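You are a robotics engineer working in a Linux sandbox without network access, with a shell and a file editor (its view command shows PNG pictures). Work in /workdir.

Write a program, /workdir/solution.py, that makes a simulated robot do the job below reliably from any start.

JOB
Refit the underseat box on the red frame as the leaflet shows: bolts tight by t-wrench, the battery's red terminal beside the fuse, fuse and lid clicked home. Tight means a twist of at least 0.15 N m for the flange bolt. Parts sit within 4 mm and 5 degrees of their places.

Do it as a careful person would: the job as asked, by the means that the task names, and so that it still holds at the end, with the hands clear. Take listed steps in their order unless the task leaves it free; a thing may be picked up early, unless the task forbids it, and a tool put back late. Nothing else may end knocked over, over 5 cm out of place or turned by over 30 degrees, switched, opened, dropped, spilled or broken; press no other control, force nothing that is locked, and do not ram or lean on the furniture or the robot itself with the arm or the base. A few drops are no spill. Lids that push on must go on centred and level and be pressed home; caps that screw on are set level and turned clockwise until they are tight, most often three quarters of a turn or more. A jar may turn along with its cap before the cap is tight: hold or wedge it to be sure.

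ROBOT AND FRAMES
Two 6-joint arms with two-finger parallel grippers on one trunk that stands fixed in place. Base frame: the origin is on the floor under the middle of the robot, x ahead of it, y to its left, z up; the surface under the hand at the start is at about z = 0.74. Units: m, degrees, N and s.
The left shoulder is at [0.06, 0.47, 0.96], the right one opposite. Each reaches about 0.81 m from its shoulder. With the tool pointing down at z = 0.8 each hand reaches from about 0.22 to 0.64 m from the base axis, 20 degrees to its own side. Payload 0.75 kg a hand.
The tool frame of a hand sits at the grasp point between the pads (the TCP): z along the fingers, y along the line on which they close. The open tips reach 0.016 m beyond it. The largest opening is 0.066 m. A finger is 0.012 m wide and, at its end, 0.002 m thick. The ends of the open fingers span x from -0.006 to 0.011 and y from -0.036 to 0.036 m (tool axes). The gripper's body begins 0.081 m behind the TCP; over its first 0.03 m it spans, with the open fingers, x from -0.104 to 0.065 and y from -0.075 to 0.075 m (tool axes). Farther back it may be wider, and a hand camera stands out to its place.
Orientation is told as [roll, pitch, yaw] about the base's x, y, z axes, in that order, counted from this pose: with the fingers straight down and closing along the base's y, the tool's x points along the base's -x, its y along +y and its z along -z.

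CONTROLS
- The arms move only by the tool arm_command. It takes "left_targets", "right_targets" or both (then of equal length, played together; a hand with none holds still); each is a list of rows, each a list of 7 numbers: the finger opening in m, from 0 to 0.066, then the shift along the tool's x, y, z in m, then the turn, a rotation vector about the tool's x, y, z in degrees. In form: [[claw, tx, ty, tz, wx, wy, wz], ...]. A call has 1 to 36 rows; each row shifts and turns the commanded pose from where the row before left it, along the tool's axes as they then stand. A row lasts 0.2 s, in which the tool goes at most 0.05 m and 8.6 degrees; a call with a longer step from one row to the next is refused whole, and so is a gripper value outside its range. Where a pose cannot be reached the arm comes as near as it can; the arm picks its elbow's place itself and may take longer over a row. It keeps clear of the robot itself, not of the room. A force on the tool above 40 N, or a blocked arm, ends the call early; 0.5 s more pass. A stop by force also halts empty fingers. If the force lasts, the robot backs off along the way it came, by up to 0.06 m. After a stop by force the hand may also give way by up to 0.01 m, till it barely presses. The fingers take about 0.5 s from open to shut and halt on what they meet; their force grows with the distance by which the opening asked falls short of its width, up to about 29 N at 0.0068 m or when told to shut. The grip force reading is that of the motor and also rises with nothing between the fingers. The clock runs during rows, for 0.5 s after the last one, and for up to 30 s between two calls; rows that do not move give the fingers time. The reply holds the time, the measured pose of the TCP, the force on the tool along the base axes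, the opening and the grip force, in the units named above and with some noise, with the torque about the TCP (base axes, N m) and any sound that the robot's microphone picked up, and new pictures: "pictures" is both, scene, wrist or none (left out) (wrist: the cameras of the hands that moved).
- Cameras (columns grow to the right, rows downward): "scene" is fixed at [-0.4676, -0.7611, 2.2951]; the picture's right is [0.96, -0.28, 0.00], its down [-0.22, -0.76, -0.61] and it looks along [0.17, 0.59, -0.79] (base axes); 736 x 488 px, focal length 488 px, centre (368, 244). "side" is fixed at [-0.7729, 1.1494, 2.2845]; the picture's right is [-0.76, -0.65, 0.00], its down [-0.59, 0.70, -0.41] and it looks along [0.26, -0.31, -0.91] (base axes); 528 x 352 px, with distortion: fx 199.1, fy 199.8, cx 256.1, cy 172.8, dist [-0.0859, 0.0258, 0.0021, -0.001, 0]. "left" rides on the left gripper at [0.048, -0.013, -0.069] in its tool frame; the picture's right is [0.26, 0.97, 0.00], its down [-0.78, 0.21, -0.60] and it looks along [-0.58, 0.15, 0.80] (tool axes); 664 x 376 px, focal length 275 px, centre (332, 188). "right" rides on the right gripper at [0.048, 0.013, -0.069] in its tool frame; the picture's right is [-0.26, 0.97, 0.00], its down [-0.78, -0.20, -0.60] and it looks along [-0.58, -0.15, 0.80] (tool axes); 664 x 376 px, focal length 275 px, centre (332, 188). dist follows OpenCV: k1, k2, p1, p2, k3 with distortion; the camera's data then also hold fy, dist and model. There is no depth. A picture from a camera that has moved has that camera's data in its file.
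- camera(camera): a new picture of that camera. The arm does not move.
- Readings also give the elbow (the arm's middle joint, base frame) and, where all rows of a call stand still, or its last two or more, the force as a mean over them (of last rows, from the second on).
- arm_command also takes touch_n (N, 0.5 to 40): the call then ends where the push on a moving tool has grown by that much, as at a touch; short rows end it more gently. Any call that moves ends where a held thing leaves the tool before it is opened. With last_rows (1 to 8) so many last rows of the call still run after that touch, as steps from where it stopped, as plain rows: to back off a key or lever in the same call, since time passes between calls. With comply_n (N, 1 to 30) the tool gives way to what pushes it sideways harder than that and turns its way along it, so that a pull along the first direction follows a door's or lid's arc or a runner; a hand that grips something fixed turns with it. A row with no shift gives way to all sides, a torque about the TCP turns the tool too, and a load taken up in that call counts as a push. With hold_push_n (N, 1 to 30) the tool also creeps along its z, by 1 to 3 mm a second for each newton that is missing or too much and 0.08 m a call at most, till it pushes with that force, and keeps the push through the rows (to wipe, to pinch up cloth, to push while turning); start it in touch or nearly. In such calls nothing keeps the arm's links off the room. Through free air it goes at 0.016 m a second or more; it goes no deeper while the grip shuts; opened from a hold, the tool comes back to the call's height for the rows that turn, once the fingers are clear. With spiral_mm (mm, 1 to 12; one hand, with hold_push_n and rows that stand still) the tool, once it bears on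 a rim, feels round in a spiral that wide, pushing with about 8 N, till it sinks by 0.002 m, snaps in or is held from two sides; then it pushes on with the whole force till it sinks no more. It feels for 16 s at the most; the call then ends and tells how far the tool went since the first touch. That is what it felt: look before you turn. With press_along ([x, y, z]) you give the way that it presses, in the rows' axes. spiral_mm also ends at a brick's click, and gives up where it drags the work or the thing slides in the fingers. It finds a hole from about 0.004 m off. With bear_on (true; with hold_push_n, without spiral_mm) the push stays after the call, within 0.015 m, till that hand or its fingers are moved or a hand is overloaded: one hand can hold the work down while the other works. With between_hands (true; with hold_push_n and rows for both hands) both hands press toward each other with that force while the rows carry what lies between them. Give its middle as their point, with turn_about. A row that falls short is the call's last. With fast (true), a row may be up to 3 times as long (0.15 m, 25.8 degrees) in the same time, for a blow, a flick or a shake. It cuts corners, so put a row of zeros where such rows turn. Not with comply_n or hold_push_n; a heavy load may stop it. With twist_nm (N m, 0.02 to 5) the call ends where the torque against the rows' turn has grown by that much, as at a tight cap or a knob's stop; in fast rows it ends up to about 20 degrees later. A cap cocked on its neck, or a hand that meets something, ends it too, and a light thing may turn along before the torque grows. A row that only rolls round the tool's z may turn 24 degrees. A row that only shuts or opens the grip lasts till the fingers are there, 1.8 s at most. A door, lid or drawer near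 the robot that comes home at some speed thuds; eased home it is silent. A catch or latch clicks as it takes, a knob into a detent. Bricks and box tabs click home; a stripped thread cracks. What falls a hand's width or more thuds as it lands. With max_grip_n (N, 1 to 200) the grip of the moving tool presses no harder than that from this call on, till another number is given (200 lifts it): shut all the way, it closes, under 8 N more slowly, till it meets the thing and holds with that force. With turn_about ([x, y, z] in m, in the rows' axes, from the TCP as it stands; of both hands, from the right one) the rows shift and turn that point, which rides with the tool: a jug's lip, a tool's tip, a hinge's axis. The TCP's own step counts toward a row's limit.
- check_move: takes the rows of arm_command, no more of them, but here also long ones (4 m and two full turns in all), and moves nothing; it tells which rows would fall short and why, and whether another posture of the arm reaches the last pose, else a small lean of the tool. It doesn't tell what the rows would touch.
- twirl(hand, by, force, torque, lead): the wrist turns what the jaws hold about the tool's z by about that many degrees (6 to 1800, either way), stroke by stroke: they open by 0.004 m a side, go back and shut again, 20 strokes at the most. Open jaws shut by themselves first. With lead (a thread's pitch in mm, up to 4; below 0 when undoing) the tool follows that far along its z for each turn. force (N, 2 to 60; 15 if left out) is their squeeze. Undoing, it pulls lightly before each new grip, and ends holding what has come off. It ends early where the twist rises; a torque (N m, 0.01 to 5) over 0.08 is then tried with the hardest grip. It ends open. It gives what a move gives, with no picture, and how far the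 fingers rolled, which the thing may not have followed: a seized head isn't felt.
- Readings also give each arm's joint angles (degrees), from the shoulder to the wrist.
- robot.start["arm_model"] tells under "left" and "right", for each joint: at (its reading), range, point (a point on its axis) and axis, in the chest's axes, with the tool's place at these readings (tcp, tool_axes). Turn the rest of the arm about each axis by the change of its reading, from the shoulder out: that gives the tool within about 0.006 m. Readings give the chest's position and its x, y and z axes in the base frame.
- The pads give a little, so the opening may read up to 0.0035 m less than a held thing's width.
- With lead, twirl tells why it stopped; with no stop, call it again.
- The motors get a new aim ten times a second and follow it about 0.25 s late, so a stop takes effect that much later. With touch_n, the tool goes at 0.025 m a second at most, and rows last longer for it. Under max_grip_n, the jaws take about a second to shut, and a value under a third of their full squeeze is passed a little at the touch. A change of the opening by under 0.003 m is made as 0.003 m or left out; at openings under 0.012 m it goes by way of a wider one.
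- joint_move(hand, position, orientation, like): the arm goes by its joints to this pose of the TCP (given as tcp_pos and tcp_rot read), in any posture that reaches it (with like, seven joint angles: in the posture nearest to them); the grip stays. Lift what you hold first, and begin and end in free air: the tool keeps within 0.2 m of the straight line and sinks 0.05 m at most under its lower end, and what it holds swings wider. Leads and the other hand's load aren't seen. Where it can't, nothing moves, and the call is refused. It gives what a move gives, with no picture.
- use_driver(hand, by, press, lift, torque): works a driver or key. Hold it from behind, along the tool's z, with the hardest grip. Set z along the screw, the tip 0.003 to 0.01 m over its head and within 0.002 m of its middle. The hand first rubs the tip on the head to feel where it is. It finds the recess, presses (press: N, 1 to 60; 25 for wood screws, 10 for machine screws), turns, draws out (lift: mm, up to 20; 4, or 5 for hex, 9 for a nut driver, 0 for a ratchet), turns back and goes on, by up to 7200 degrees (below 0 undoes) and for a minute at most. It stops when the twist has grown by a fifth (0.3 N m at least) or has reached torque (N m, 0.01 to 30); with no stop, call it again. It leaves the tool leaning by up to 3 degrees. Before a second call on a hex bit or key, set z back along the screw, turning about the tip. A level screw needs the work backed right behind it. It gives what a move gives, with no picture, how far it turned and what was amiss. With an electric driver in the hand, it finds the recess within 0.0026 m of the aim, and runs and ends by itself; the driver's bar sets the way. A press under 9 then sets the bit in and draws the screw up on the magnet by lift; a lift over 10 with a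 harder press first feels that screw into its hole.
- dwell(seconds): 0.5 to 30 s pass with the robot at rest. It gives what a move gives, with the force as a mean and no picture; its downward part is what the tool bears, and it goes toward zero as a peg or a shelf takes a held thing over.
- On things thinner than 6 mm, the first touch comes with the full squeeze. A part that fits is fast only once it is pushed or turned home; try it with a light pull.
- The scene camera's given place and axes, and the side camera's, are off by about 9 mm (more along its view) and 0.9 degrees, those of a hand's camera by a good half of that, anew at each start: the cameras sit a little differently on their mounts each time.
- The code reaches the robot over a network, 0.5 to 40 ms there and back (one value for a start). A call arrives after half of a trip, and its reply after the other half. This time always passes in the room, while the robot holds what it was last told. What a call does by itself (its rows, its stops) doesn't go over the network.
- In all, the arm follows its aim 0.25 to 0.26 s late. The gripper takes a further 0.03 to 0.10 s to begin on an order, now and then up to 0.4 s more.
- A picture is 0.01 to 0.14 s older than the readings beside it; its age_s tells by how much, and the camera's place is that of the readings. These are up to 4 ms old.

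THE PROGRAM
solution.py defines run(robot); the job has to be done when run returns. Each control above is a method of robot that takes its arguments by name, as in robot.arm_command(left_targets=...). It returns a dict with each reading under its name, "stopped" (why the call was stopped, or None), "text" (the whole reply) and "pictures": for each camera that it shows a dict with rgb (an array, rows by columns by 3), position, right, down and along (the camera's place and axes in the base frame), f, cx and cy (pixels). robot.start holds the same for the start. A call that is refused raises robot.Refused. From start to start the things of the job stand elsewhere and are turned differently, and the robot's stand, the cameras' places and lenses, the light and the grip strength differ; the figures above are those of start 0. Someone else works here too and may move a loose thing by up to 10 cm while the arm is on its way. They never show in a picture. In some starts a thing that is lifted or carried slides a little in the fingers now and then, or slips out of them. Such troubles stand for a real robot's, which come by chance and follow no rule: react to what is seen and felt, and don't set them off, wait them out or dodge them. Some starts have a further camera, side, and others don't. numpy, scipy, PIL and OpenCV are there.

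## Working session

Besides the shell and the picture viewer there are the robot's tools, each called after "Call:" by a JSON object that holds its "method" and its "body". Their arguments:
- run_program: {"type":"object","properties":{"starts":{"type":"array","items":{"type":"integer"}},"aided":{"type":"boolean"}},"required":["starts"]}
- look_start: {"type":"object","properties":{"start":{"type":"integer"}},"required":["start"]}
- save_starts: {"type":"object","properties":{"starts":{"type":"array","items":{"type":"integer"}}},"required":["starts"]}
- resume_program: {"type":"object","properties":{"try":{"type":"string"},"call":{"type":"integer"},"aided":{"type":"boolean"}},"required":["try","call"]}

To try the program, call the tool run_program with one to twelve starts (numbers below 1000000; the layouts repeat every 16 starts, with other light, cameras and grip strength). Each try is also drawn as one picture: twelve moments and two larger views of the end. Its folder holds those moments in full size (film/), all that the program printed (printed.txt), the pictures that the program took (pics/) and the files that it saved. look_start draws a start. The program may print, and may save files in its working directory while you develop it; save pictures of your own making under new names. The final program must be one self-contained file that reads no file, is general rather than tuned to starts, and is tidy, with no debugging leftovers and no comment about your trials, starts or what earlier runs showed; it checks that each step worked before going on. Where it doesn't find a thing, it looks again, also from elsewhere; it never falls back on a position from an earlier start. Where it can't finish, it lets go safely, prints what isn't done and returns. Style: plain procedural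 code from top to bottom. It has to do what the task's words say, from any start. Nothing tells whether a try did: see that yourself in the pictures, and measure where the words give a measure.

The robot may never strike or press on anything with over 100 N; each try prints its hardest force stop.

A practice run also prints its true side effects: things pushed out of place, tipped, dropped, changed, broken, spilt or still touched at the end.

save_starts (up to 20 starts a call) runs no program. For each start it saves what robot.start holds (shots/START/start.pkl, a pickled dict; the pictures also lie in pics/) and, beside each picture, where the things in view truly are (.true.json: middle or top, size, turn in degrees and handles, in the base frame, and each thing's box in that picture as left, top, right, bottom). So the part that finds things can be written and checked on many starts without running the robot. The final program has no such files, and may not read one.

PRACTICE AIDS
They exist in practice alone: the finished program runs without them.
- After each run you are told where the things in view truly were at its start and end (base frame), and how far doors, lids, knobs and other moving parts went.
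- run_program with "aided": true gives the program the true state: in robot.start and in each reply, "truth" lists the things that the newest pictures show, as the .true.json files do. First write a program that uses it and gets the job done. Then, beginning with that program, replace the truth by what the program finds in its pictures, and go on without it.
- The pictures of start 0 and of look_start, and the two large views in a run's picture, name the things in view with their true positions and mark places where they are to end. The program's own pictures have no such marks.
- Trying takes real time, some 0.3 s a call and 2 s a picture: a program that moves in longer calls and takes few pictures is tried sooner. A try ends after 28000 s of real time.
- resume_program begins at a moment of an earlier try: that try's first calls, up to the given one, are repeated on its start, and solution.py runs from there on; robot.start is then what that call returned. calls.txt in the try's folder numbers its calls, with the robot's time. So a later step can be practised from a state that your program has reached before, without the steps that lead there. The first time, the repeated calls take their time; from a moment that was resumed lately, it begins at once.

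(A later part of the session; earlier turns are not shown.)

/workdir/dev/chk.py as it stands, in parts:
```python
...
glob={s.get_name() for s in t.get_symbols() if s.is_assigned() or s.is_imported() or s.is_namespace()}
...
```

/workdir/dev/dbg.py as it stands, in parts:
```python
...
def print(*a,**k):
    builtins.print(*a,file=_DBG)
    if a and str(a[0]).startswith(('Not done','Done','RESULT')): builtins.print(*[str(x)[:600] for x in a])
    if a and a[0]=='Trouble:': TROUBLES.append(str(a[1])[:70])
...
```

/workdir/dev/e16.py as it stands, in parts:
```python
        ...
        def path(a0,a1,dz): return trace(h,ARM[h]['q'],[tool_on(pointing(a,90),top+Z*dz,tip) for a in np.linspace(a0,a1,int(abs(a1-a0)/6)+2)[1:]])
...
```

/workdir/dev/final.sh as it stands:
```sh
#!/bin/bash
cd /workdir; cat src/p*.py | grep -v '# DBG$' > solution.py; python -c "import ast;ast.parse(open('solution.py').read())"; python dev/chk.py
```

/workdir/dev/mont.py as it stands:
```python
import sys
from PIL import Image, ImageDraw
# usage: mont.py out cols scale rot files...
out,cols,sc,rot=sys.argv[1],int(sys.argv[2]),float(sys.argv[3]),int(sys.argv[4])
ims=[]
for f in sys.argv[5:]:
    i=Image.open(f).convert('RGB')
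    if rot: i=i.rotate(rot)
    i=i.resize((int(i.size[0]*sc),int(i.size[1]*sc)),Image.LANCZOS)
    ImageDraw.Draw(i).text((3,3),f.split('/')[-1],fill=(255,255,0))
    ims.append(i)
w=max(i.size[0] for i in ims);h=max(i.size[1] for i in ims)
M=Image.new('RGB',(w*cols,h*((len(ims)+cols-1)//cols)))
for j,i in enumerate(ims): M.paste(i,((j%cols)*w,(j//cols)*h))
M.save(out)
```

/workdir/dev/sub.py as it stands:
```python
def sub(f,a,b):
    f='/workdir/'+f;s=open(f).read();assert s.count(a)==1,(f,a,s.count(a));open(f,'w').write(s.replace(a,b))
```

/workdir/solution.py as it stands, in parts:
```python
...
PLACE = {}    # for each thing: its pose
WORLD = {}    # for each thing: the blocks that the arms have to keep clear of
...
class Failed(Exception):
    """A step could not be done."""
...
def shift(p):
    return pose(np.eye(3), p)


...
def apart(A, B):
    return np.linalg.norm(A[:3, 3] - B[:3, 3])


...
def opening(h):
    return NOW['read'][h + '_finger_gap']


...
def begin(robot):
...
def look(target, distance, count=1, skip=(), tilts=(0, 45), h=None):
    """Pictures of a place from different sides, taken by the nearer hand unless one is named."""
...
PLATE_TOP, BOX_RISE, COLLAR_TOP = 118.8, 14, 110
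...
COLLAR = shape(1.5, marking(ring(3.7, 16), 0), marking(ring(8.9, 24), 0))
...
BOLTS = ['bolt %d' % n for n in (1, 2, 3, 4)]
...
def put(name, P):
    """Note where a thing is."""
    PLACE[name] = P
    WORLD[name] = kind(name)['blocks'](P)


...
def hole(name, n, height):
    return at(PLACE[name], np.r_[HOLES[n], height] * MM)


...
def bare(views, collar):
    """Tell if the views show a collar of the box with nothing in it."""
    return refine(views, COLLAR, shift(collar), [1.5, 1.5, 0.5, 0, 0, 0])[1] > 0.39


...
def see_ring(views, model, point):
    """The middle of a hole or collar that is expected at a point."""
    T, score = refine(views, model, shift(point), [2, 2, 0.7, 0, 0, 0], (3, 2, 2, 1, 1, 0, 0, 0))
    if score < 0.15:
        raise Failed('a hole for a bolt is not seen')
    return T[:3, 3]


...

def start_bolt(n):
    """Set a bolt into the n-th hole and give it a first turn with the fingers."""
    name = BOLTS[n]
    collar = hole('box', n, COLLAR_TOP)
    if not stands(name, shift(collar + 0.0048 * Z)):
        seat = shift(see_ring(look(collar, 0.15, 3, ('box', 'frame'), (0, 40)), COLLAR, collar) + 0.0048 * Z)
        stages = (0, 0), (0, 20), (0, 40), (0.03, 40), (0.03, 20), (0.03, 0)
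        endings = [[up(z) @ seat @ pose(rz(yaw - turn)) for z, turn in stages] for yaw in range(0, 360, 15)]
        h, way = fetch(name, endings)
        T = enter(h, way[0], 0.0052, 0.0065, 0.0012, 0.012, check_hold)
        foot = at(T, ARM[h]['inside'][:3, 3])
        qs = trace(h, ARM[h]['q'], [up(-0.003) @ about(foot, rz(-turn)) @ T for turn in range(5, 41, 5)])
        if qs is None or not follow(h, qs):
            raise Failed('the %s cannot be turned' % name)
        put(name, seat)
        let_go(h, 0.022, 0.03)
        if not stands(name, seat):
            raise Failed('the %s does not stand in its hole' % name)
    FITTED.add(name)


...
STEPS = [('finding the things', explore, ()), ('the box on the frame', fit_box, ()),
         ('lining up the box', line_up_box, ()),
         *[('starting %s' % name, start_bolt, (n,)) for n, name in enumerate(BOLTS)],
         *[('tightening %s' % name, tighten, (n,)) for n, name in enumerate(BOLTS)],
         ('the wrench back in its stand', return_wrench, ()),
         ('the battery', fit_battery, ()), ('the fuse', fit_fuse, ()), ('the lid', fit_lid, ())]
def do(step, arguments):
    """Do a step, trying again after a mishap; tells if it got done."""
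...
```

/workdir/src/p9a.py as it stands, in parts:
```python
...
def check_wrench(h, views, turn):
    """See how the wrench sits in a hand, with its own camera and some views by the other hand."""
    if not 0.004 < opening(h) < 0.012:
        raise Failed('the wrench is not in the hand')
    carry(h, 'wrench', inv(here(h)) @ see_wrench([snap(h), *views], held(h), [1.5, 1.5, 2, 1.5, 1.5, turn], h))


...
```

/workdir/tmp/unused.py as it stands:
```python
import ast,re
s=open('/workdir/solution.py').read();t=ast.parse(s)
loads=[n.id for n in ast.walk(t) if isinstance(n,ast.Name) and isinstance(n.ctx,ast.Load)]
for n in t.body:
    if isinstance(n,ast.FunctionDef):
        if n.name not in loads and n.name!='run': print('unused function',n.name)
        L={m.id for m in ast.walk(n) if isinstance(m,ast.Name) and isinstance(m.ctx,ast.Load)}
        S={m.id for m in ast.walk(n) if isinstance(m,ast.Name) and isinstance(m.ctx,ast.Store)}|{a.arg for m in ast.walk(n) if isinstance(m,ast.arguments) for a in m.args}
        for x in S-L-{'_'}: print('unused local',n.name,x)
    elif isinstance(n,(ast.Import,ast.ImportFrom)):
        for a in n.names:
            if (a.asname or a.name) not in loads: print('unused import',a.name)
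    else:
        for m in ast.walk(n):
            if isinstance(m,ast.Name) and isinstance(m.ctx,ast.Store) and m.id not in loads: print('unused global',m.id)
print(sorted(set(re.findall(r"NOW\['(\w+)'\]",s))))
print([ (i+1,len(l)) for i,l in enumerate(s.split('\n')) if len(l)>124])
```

View /workdir/runs/079_start154/film.png

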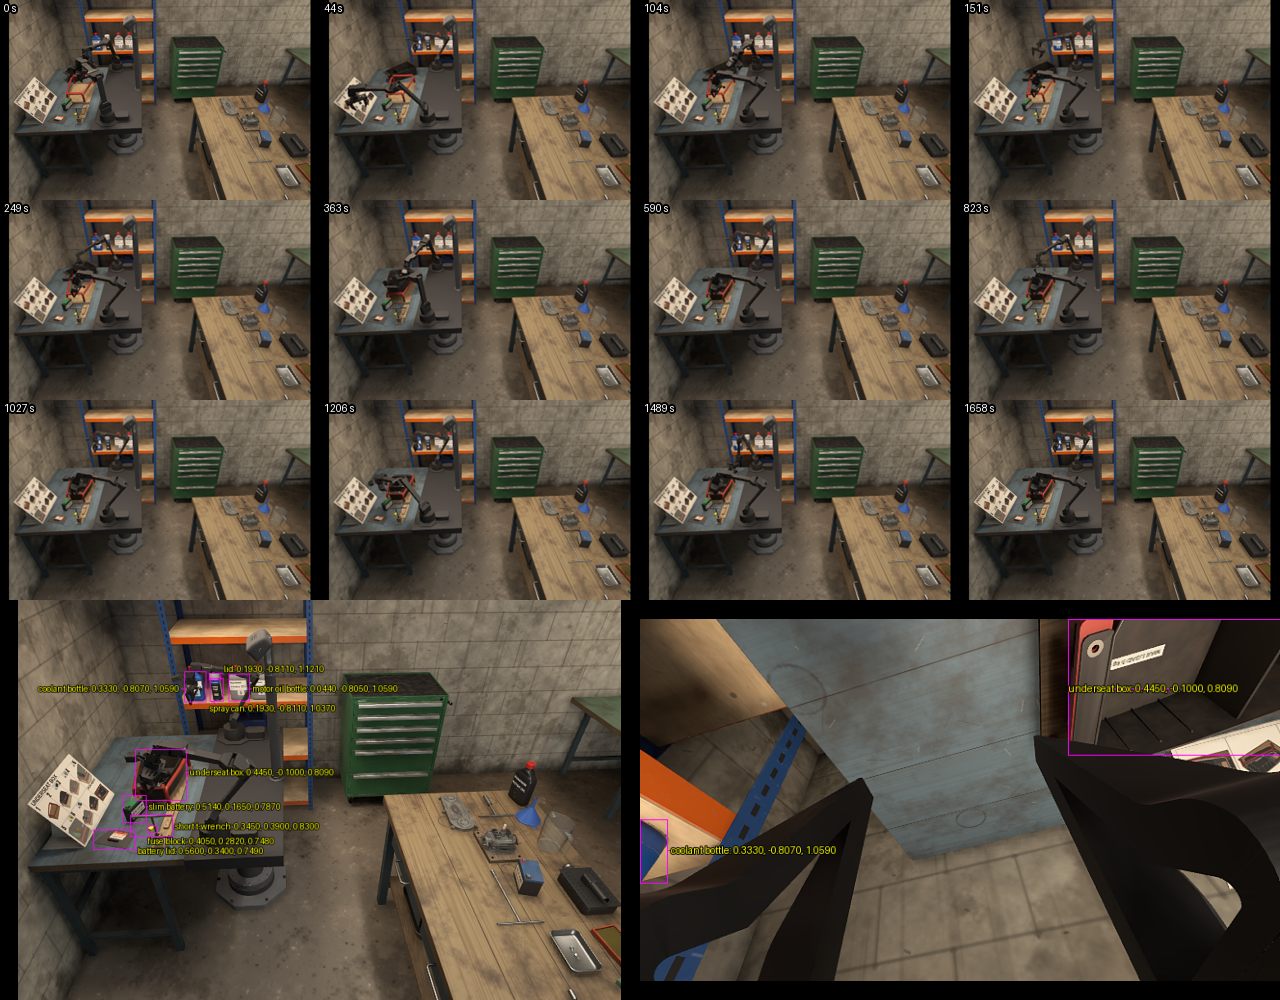

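View /workdir/runs/079_start163/film.png

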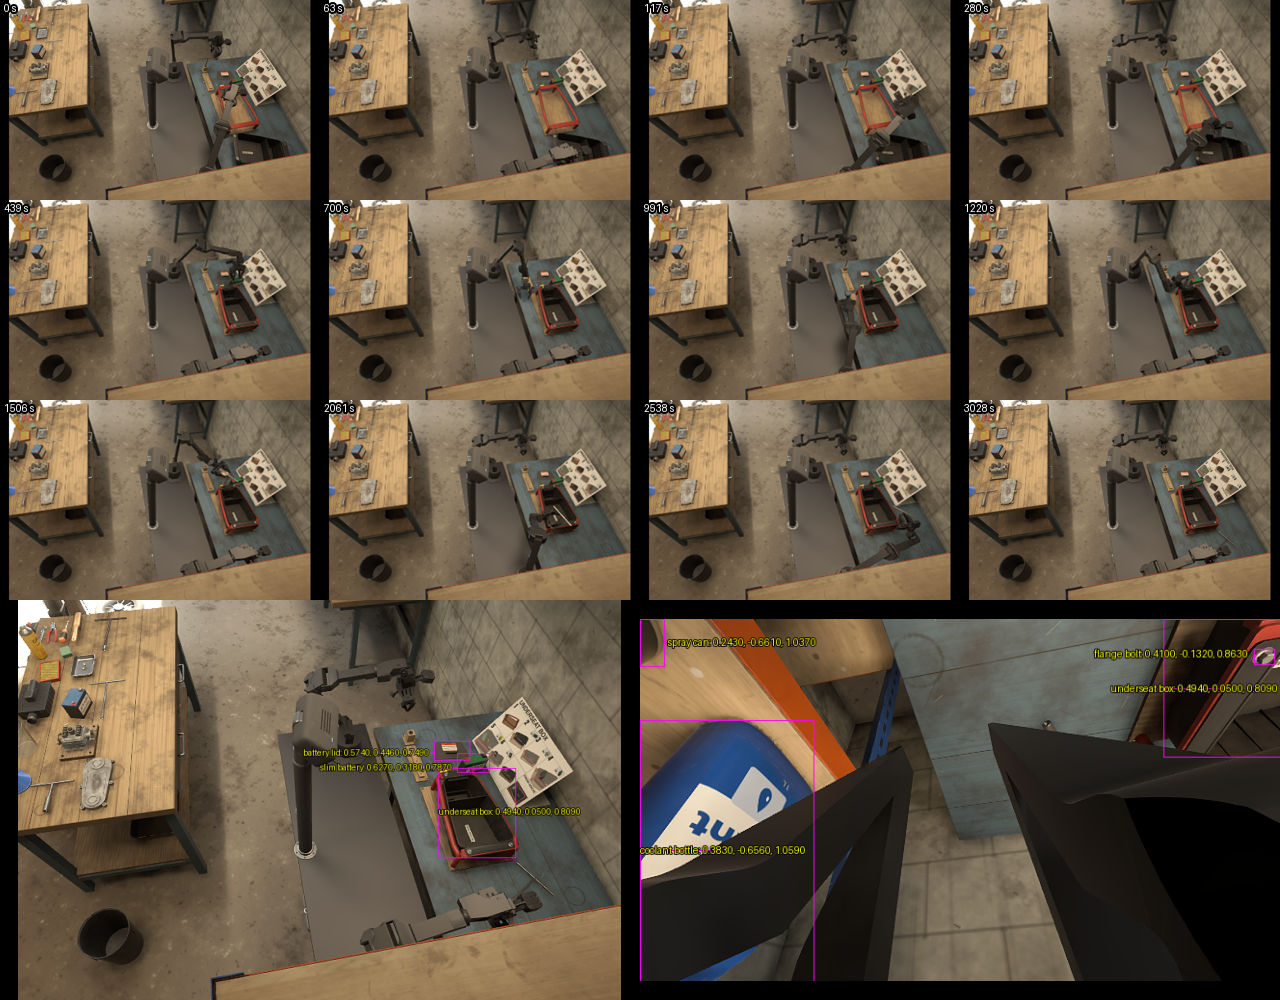

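```bash
cd /workdir; P=runs/079_start163/pics; python dev/mont.py tmp/m163.png 4 0.55 0 $P/1267_right.png $P/1276_left.png $P/1279_left.png $P/1280_right.png $P/1292_left.png $P/1295_right.png $P/1306_left.png $P/1319_left.png $P/1322_right.png $P/1325_left.png $P/1336_left.png $P/1338_left.png $P/1350_left.png $P/1352_left.png $P/1469_left.png $P/1471_left.png; P=runs/079_start154/pics; python dev/mont.py tmp/m154.png 4 0.55 0 $P/669_right.png $P/674_right.png $P/687_right.png $P/692_right.png $P/700_right.png $P/707_right.png $P/709_right.png $P/780_right.png; grep -n "^def look(" -A42 solution.py; grep -n "^def fetch(" -A45 solution.py; grep -n "^def locate(" -A32 solution.py;  grep -n "^def seek(" -A32 solution.py
```

```text
681:def look(target, distance, count=1, skip=(), tilts=(0, 45), h=None):
682-    """Pictures of a place from different sides, taken by the nearer hand unless one is named."""
683-    if h is None:
684-        h = 'left' if target[1] > 0 else 'right'
685-        park(OTHER[h])
686-    solids = [b for name, blocks in WORLD.items() if name not in skip for b in blocks]
687-    solids.append(block(goal(OTHER[h]), (-104, 70), (-80, 80), (-300, -55)))
688-    options = []
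689-    for n, (far, *how) in enumerate(RANDOM.uniform((0, tilts[0], -180, -180), (1, tilts[1], 180, 180), (3000, 4))):
690-        if n > 600 and len(options) > 30:
691-            break
692-        T = look_pose(h, target, distance + (0.2 * far ** 3 if n < 1200 else 0.4 * far), *how)
693-        q = solve(h, T, parked(h), 8)
694-        if q is not None and abs(q[3]) < 110 and abs(q[4]) > 12 and abs(q[5]) < 140:
695-            options.append((q, at(T, ARM[h]['mount'][:3, 3]) - target))
696-    views = []
697-
698-    def cost(option):
699-        q, eye = option
700-        alike = sum(max(0, 0.55 - np.linalg.norm(unit(eye) - unit(v['camera'][:3, 3] - target))) for v in views)
701-        return np.linalg.norm(eye) / distance + 4 * alike + 0.001 * np.abs(q - ARM[h]['q']).sum() + 0.003 * slant(eye)
702-
703-    while len(views) < count and options:
704-        options.sort(key=cost)
705-        while options:
706-            q, eye = options.pop(0)
707-            if clearance(h, q, 0.066) > 0.015 and not hidden(target + eye, target[None], solids)[0]:
708-                way = route(h, q, 0.066)
709-                if way is not None and follow(h, way, 0.066):
710-                    learn(h)
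711-                    views.append(snap(h))
712-                    break
713-    return views
714-
715-
716-def look_again(view):
717-    travel(view['hand'], view['q'], 0.066)
718-    return snap(view['hand'])
719-
720-
721-def showing(views, point, within=0.6):
722-    """The views that show a point from no farther than `within`, the nearest first."""
723-    def distance(view):
1803:def fetch(name, endings):
1804-    """Bring a thing above its place, in a grip in which it can be fitted there; gives the hand and the
1805-    ending that it can take. With no endings, the thing is put aside."""
1806-    used = []
1807-    while len(used) < 6:
1808-        locate(name)
1809-        h, how, T, places, left = plan(name, PLACE[name], endings, used)
1810-        park(OTHER[h])
1811-        take(h, name, how, T)
1812-        costs = ways_on(h, endings, places, left)
1813-        while costs.argmin() < len(endings):
1814-            k = costs.argmin()
1815-            go_above(h, endings[k][0] @ inv(ARM[h]['inside']), (endings[k][-1] - endings[k][0])[2, 3])
1816-            check_hold(h)
1817-            costs = np.where(np.isinf(costs), np.inf, ways_on(h, endings, places, left))
1818-            if np.isfinite(costs[k]) or ARM[h]['mass'] > HEAVY:
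1819-                return h, endings[k]
1820-        used.append((places + [where_taken(h)])[costs.argmin() - len(endings)])
1821-        put_down(h, used[-1])
1822-        if not endings:
1823-            return None
1824-    raise Failed('the %s could not be brought into a good grip' % name)
1825-
1826-
1827-def enter(h, P, mouth, entry, play, lever, check, turns=(), deeper=0):
1828-    """Lower the held thing toward P and by `entry` into an opening whose mouth is `mouth` above P, and then to
1829-    make sure by `deeper`. Where it lands on the rim, try again turned or beside that place. Gives the tool's
1830-    pose that takes it on to P."""
1831-    def sunk():
1832-        return (P[2, 3] + mouth - held(h)[2, 3]) / entry
1833-
1834-    ahead = unit((P @ inv(ARM[h]['inside']))[:3, :3] @ (Z - X) * [1, 1, 0] + 1e-9)
1835-    beside = np.cross(Z, ahead)
1836-    around = [(-a, -b, 0) for a, b in [(0, 0), (0.6, 0), *ring(1.1, 6)[[1, 5, 3, 0, 2, 4]], *ring(2, 7)]]
1837-    for a, b, turn in around[:4] + [(-0.3, 0, turn) for turn in turns] + around[4:]:
1838-        I = ARM[h]['inside']
1839-        T = shift((a * ahead + b * beside) * play) @ P @ pose(rz(turn)) @ inv(I)
1840-        line(h, up(mouth + 0.0045) @ T, step=0.008)
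1841-        learn(h)
1842-        settle(h, up(mouth + 0.0035) @ T, I[:3, 3], 0.3 * play + 0.0001, lever, 6)
1843-        line(h, up(mouth - entry) @ T, step=0.003)
1844-        if 0.35 < sunk() < 0.6:    # it may only have slid in the fingers
1845-            check(h)
1846-        if sunk() > 0.35 and deeper:
1847-            line(h, up(mouth - deeper) @ shift((here(h) - T)[:3, 3] * [1, 1, 0]) @ T, step=0.003)
1848-        if sunk() > max(0.35, (deeper - 0.0055) / entry):
1633:def locate(name):
1634-    """Look where a thing is now, and also its large neighbours: someone may have moved them. The battery
1635-    topples if it is put down on anything, so with it all that is still loose is looked at."""
1636-    for _ in range(3):
1637-        if name in WORLD:
1638-            views = look_at(name)
1639-            if in_place(name, views):
1640-                break
1641-        seek(name)
1642-    else:
1643-        raise Failed('the %s was not found' % name)
1644-    near = [other for other in ('battery', 'lid') if np.linalg.norm((middle(other) - middle(name))[:2]) < 0.27]
1645-    for other in ('lid', 'fuse') if name == 'battery' else near:
1646-        if other != name and other not in FITTED:
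1647-            if not (other in WORLD and (in_place(other, showing(views, middle(other), 0.3))
1648-                                        or in_place(other, look_at(other)))):
1649-                seek(other)
1650-
1651-
1652-# ------------------------------------------------------ taking and putting
1653-
1654-def lowest(T, gap, name, most=0.003):
1655-    """The tool's pose T, raised just enough for the fingers to stay off what is around."""
1656-    poses = [up(z) @ T for z in np.arange(0, most + 1e-6, 0.0005)]
1657-    return max(poses, key=lambda U: min(distances(at(U, hand_points(gap)), (name,)).min(), 0.0005))
1658-
1659-
1660-def go_above(h, T, height, gap=None):
1661-    """Travel to a place above T, in the posture that also reaches T. A load that cannot be lifted there
1662-    arrives tipped, so that the shoulder only has to sink from there on."""
1663-    q = posture(h, T, 1.5)
1664-    travel(h, solve(h, up(height) @ (T if q is None or may_rise(h, q) else tipped(h, T, 5)), q, 1.5), gap)
1665-
1588:def seek(name):
1589-    """Find a thing that isn't where it was: around that place, else anywhere on the bench or in the box."""
1590-    def find(views, centre, reach):
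1591-        if 'lies' in kind(name):
1592-            return find_small([name], views, centre, reach, levels(name))
1593-        return find_large(name, views, centre, reach, levels(name), kind(name)['rests'][0])
1594-
1595-    found, before = False, WORLD.pop(name, [])
1596-    if name in PLACE:
1597-        last = middle(name)
1598-        size = np.linalg.norm(outline(name) - np.array(kind(name)['centre']) * MM, axis=1).max() / MM
1599-        below = last - np.outer(np.arange(0, 0.6, 0.005), Z)
1600-        centre = below[np.argmax(distances(below) < 0.01)]
1601-        top = (centre[2] - NOW['table']) / MM + min(2 * size, 120)
1602-        WORLD['astray'] = [block(shift(np.r_[centre[:2], NOW['table']]), *[(-size - 100, size + 100)] * 2, (0, top))]
1603-        WORLD['astray'] += before
1604-        found = find(look(centre, 0.3, 6, list(WORLD), (0, 30)), centre, 0.14)
1605-    if not found and 'box' in FITTED:
1606-        views = [view for x in (-110, 0, 100) for view in
1607-                 look(at(PLACE['box'], np.array([x, 0, 5]) * MM), 0.28, 3, ('astray',), (0, 20))]
1608-        found = find(views, middle('box'), 0.2)
1609-    found = found or find(survey(), *BENCH)
1610-    WORLD.pop('astray', None)
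1611-    if not found:
1612-        if before:
1613-            WORLD[name] = before
1614-        raise Failed('the %s was not found' % name)
1615-
1616-
1617-def in_place(name, views):
1618-    """Tell if the views show a thing about where it is believed to be, and note where exactly."""
1619-    if 'lies' in kind(name):
1620-        P, score = fit_small(name, views, middle(name))
```

View /workdir/tmp/m163.png

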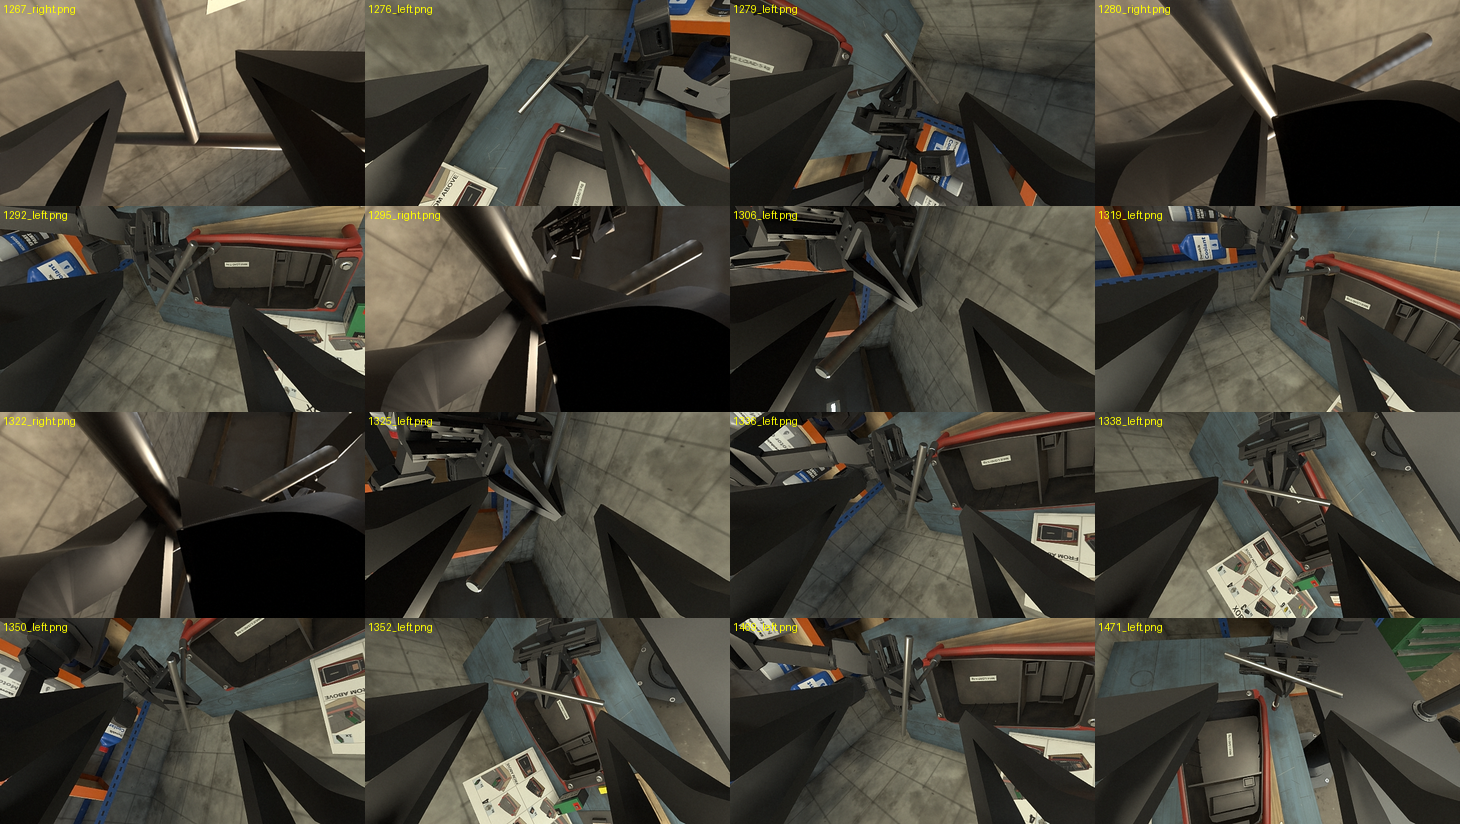

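View /workdir/tmp/m154.png

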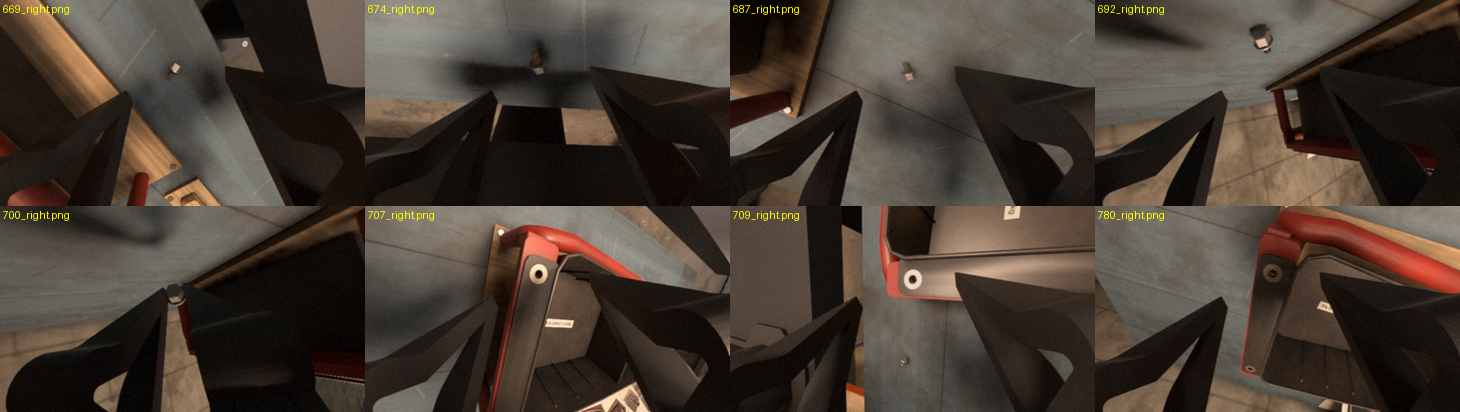

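```bash
cd /workdir; cp -r src tmp/bak/src_2311; cat > tmp/ed.py <<'EOF'
exec(open('/workdir/dev/sub.py').read())
import glob
f = next(p for p in glob.glob('src/p*.py') if "def start_bolt" in open(p).read())
sub(f, """        seat = shift(see_ring(look(collar, 0.15, 3, ('box', 'frame'), (0, 40)), COLLAR, collar) + 0.0048 * Z)
""", """        views = look(collar, 0.15, 3, ('box', 'frame', name), (0, 40))
        if apart(PLACE[name], shift(collar)) < 0.02 and bare(views, collar):
            WORLD.pop(name, None)    # it has fallen beside its hole and has to be sought
        seat = shift(see_ring(views, COLLAR, collar) + 0.0048 * Z)
""")
sub('src/p9a.py', """    if not 0.004 < opening(h) < 0.012:
        raise Failed('the wrench is not in the hand')""", """    if opening(h) < 0.0015:
        raise Failed('the wrench is not in the hand')""")
EOF
python tmp/ed.py; dev/final.sh; python tmp/unused.py; diff tmp/bak/final_2311.py solution.py; cp solution.py tmp/bak/final_2353.py; grep -n "^def bare" -A14 solution.py
cat >> solution.py <<'EOF'


import time
_call, _count, _t0 = call, [0], time.time()


def call(control, **arguments):
    _count[0] += 1
    if _count[0] > 620 or time.time() - _t0 > 21 * 60:
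        raise SystemExit('test: limit reached')
    return _call(control, **arguments)


def run(robot):
    begin(robot)
    for what, step, arguments in STEPS[:3]:
        print(what, do(step, arguments), _count[0], round(time.time() - _t0), flush=True)
    put(BOLTS[0], shift(hole('box', 0, COLLAR_TOP) + 0.0048 * Z))
    for n in (0, 1):
        print('bolt', n + 1, do(start_bolt, (n,)), _count[0], round(time.time() - _t0), flush=True)
    raise SystemExit('test: over')
EOF
python -c "import ast;ast.parse(open('solution.py').read())"
```

```text
['bar', 'chance', 'clicks', 'limit', 'missed', 'pictures', 'read', 'robot', 'spots', 'table', 'tried', 'watch']
[]
1988c1988,1991
<         seat = shift(see_ring(look(collar, 0.15, 3, ('box', 'frame'), (0, 40)), COLLAR, collar) + 0.0048 * Z)
---
>         views = look(collar, 0.15, 3, ('box', 'frame', name), (0, 40))
>         if apart(PLACE[name], shift(collar)) < 0.02 and bare(views, collar):
>             WORLD.pop(name, None)    # it has fallen beside its hole and has to be sought
>         seat = shift(see_ring(views, COLLAR, collar) + 0.0048 * Z)
2180c2183
<     if not 0.004 < opening(h) < 0.012:
---
>     if opening(h) < 0.0015:
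1470:def bare(views, collar):
1471-    """Tell if the views show a collar of the box with nothing in it."""
1472-    return refine(views, COLLAR, shift(collar), [1.5, 1.5, 0.5, 0, 0, 0])[1] > 0.39
1473-
1474-
1475-def fit_small(name, views, place):
1476-    """The pose and likeness of a bolt or fuse that lies, in whatever way, close to a place. A bolt may also
1477-    lean in a collar of the box, unless that is seen to be bare."""
1478-    K, views = kind(name), showing(views, place)[:3]
1479-    grid = np.pad(lattice((-11, 11), (-11, 11), (0, 0), 1.4) / MM, ((0, 0), (0, 3)))
1480-    fits = []
1481-    for R in K['lies']:
1482-        found = []
1483-        for floor, yaw in product(floors(place), range(0, 360 if abs(R[2, 2]) < 0.9 else 180, 18)):
1484-            T = resting(K['model'], rz(yaw) @ R, np.r_[place[:2], floor])
```

Call:
{"method": "run_program", "body": {"starts": [154,148,156], "aided": true}}

```text
start 154: the program crashed; ended at 1041 s after 461 calls; force stops 0; side effects: none; picture: runs/080_start154/film.png
truly, at the start (base frame, m): underseat box middle [0.521, -0.479, 0.795], turned -136.0 degrees; slim battery middle [0.514, 0.165, 0.787], turned -18.0 degrees; flange bolt middle [0.399, 0.213, 0.747], turned 168.0 degrees; flange bolt middle [0.363, 0.265, 0.755], turned -104.0 degrees; flange bolt middle [0.412, 0.188, 0.747], turned 164.0 degrees; flange bolt middle [0.298, 0.243, 0.749], turned 158.0 degrees; fuse block middle [0.405, 0.282, 0.748], turned -127.0 degrees; battery lid middle [0.56, 0.34, 0.749], turned 72.0 degrees; short t-wrench middle [0.345, 0.39, 0.83], turned 0.0 degrees
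truly, at the end (base frame, m): underseat box middle [0.445, -0.1, 0.809], turned -90.0 degrees; slim battery middle [0.514, 0.165, 0.787], turned -18.0 degrees; flange bolt middle [0.495, 0.082, 0.869], turned 144.0 degrees; fuse block middle [0.405, 0.282, 0.748], turned -127.0 degrees; battery lid middle [0.56, 0.34, 0.749], turned 72.0 degrees; leaflet middle [0.78, 0.187, 0.873], turned -90.0 degrees; short t-wrench middle [0.345, 0.39, 0.83], turned 0.0 degrees; coolant bottle middle [0.333, -0.807, 1.059], turned 176.0 degrees; lid middle [0.333, -0.807, 1.163], turned 176.0 degrees; lid middle [0.193, -0.811, 1.121], turned 177.0 degrees; spray can middle [0.193, -0.811, 1.037], turned 177.0 degrees; motor oil bottle middle [0.044, -0.805, 1.059], turned -180.0 degrees; lid middle [0.044, -0.805, 1.163], turned -180.0 degrees
finding the things True 103 169
the box on the frame True 168 250
lining up the box True 218 282
bolt 1 True 359 437
bolt 2 True 461 544
test: over

start 148: the program crashed; ended at 872 s after 391 calls; force stops 0; side effects: none; picture: runs/080_start148/film.png
truly, at the start (base frame, m): underseat box middle [0.699, -0.452, 0.795], turned -178.0 degrees; slim battery middle [0.663, 0.227, 0.787], turned -80.0 degrees; flange bolt middle [0.475, 0.362, 0.747], turned -93.0 degrees; flange bolt middle [0.409, 0.264, 0.755], turned 166.0 degrees; flange bolt middle [0.483, 0.251, 0.747], turned -37.0 degrees; flange bolt middle [0.383, 0.185, 0.747], turned 22.0 degrees; fuse block middle [0.352, -0.098, 0.748], turned -123.0 degrees; battery lid middle [0.633, 0.342, 0.749], turned -94.0 degrees; short t-wrench middle [0.445, 0.44, 0.83], turned 0.0 degrees
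truly, at the end (base frame, m): underseat box middle [0.545, -0.049, 0.809], turned -90.0 degrees; slim battery middle [0.663, 0.227, 0.787], turned -80.0 degrees; flange bolt middle [0.595, 0.132, 0.869], turned 73.0 degrees; flange bolt middle [0.483, 0.251, 0.747], turned -37.0 degrees; flange bolt middle [0.495, 0.132, 0.869], turned 151.0 degrees; fuse block middle [0.352, -0.098, 0.748], turned -123.0 degrees; battery lid middle [0.633, 0.342, 0.749], turned -94.0 degrees; leaflet middle [0.875, 0.206, 0.873], turned -92.0 degrees; spray can middle [0.293, -0.761, 1.037], turned 177.0 degrees; short t-wrench middle [0.445, 0.44, 0.83], turned 0.0 degrees; motor oil bottle middle [0.144, -0.755, 1.059], turned -180.0 degrees; lid middle [0.144, -0.755, 1.163], turned -180.0 degrees; coolant bottle middle [0.433, -0.756, 1.059], turned 176.0 degrees; motor oil bottle middle [0.006, -0.755, 1.059], turned 177.0 degrees
finding the things True 104 169
Trouble: there is no free way for the right arm
the box on the frame True 208 318
lining up the box True 254 346
bolt 1 True 348 443
bolt 2 True 391 486
test: over

start 156: the program crashed; ended at 1122 s after 460 calls; force stops 0; side effects: none; picture: runs/080_start156/film.png
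truly, at the start (base frame, m): underseat box middle [0.598, -0.35, 0.795], turned 161.0 degrees; slim battery middle [0.55, 0.326, 0.787], turned -111.0 degrees; flange bolt middle [0.457, 0.403, 0.755], turned 93.0 degrees; flange bolt middle [0.364, 0.358, 0.747], turned 162.0 degrees; flange bolt middle [0.394, 0.39, 0.747], turned -129.0 degrees; flange bolt middle [0.356, 0.311, 0.747], turned -118.0 degrees; fuse block middle [0.693, 0.316, 0.748], turned -48.0 degrees; battery lid middle [0.586, 0.446, 0.749], turned -92.0 degrees; short t-wrench middle [0.445, 0.54, 0.83], turned 0.0 degrees
truly, at the end (base frame, m): underseat box middle [0.544, 0.05, 0.809], turned -90.0 degrees; slim battery middle [0.55, 0.326, 0.787], turned -111.0 degrees; flange bolt middle [0.595, 0.232, 0.869], turned 70.0 degrees; fuse block middle [0.693, 0.316, 0.748], turned -48.0 degrees; battery lid middle [0.586, 0.446, 0.749], turned -92.0 degrees; lid middle [0.293, -0.661, 1.121], turned 177.0 degrees; spray can middle [0.293, -0.661, 1.037], turned 177.0 degrees; motor oil bottle middle [0.144, -0.655, 1.059], turned -180.0 degrees; lid middle [0.144, -0.655, 1.163], turned -180.0 degrees; coolant bottle middle [0.432, -0.657, 1.059], turned 176.0 degrees; lid middle [0.432, -0.657, 1.163], turned 176.0 degrees; leaflet middle [0.866, 0.314, 0.873], turned -91.0 degrees; short t-wrench middle [0.445, 0.54, 0.83], turned 0.0 degrees; motor oil bottle middle [0.006, -0.655, 1.059], turned 177.0 degrees
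finding the things True 99 167
Trouble: the right arm was stopped in row 9 (right hand): the held thing left the tool; the commanded pose is now the measured one
Trouble: the right arm was stopped in row 7 (right hand): the held thing left the tool; the commanded pose is now the measured one
Trouble: there is no free way for the right arm
the box on the frame True 267 455
lining up the box True 315 485
bolt 1 True 393 557
bolt 2 True 460 634
test: over
```

```bash
cd /workdir; cp tmp/bak/final_2353.py solution.py; tail -12 solution.py
```

```text
    return False


def run(robot):
    begin(robot)
    left = list(STEPS)
    while left and do(*left[0][1:]):
        left.pop(0)
    if holder('wrench') and not do(return_wrench, ()) and holder('wrench'):
        do(set_down, (holder('wrench'),))
    do(recover, ())
    print('Not done: ' + ', '.join(what for what, _, _ in left) if left else 'Done.')
```

```bash
cd /workdir; cmp solution.py tmp/bak/final_2353.py && echo final-in-place; python -c "import solution; print(callable(solution.run))"; rm -rf __pycache__; grep -n -i -E "DBG|truth|open\(|pickle|SystemExit|start [0-9]+|import time" solution.py; wc -l solution.py
python - <<'EOF'
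from PIL import Image, ImageDraw
import glob, os
runs = ['078_start155','078_start157','079_start148','079_start150','079_start153','079_start156','079_start158','079_start159']
M = Image.new('RGB', (4*480, 4*290))
for j, r in enumerate(runs):
    film = Image.open('runs/%s/film.png' % r).convert('RGB').crop((0, 600, 640, 1000)).resize((464, 290), Image.LANCZOS)
    last = sorted(glob.glob('runs/%s/pics/*.png' % r), key=lambda p: int(os.path.basename(p).split('_')[0]))[-1]
    pic = Image.open(last).convert('RGB').resize((480, 272), Image.LANCZOS)
    for k, im in enumerate((film, pic)):
        ImageDraw.Draw(im).text((3, 3), r + (' end' if k == 0 else ' ' + os.path.basename(last)), fill=(255, 255, 0))
        M.paste(im, (((2*j+k) % 4)*480, ((2*j+k)//4)*290))
M.save('tmp/ends.png')
EOF
cat runs/078_start155/printed.txt runs/078_start157/printed.txt | cut -c1-160
```

```text
final-in-place
True
2568 solution.py
Trouble: the right arm was stopped in row 10 (right hand): the held thing left the tool; the commanded pose is now the measured one
Done.
Done.
```

View /workdir/tmp/ends.png

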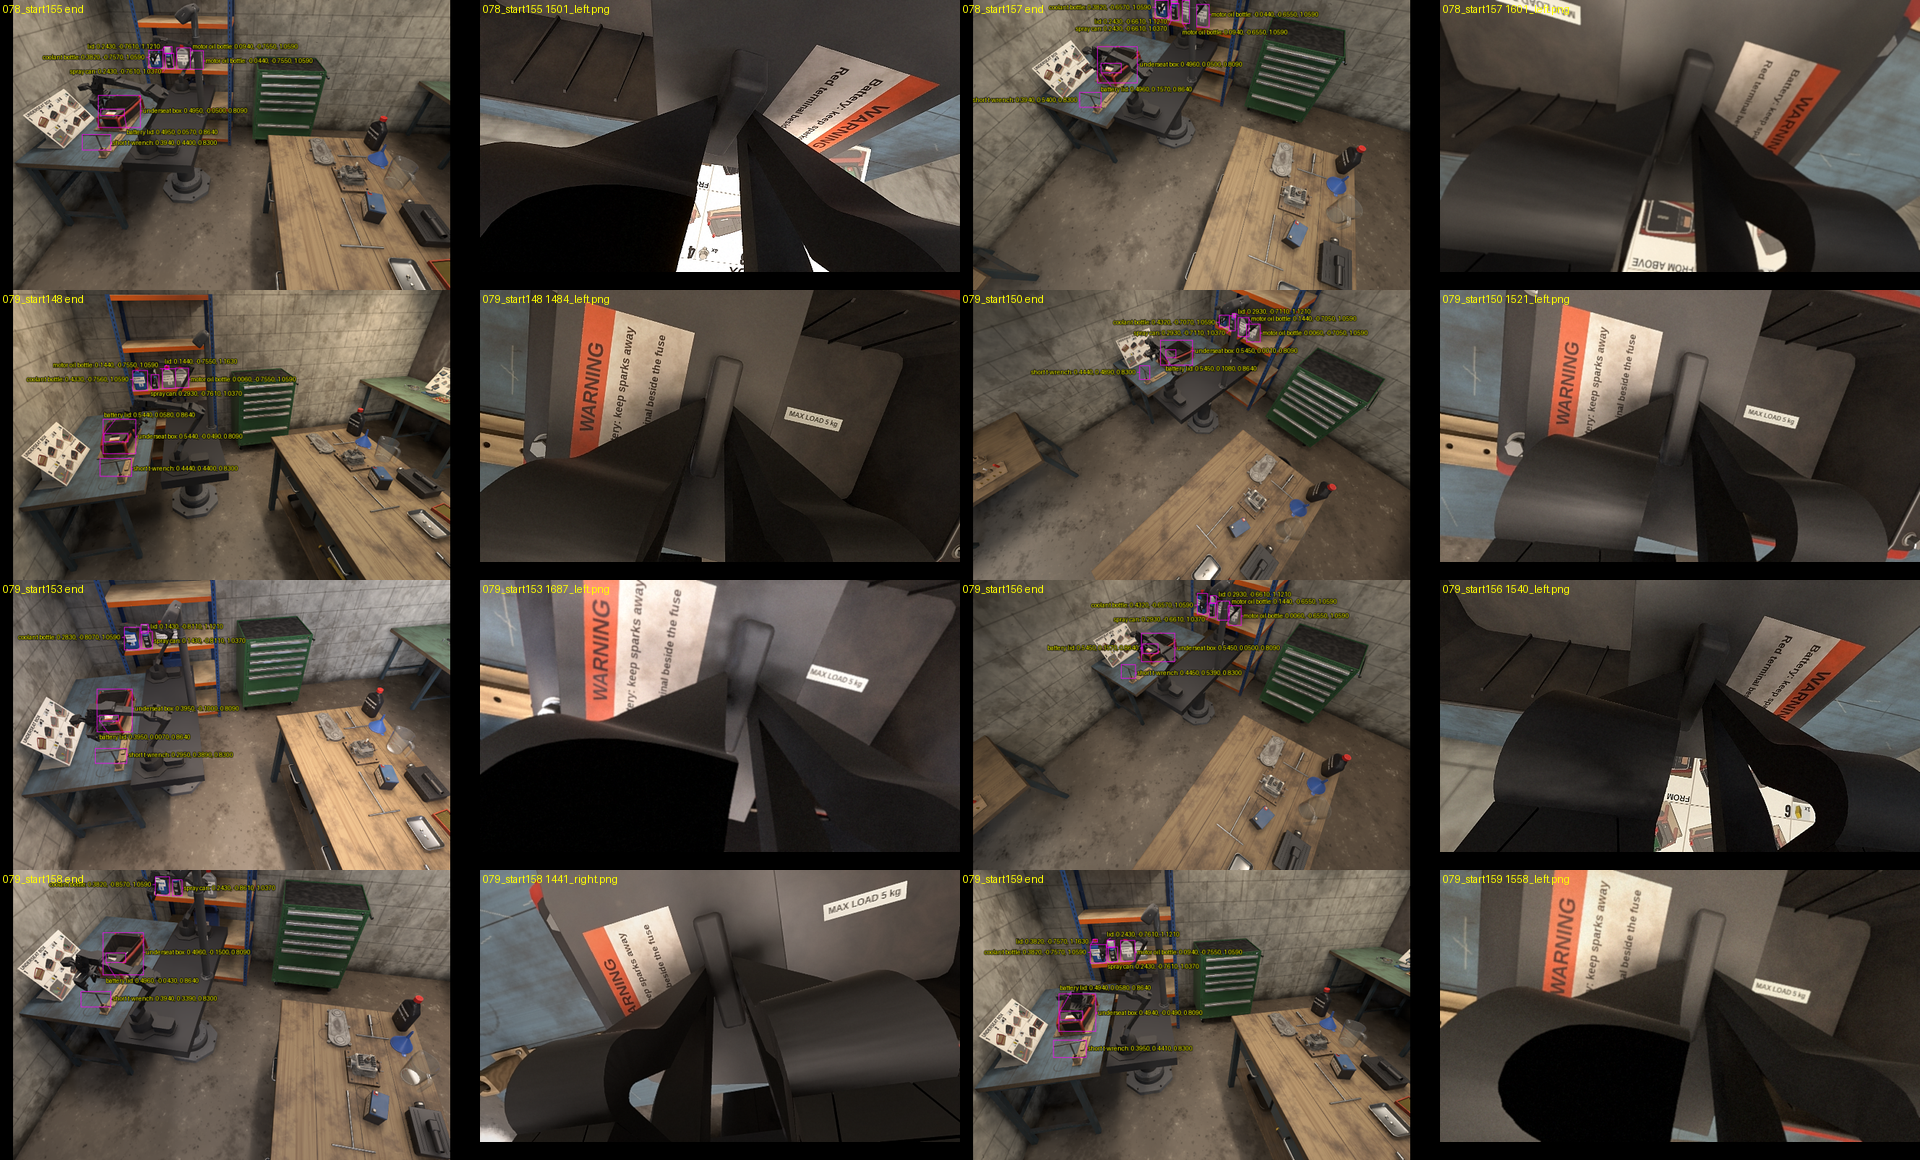

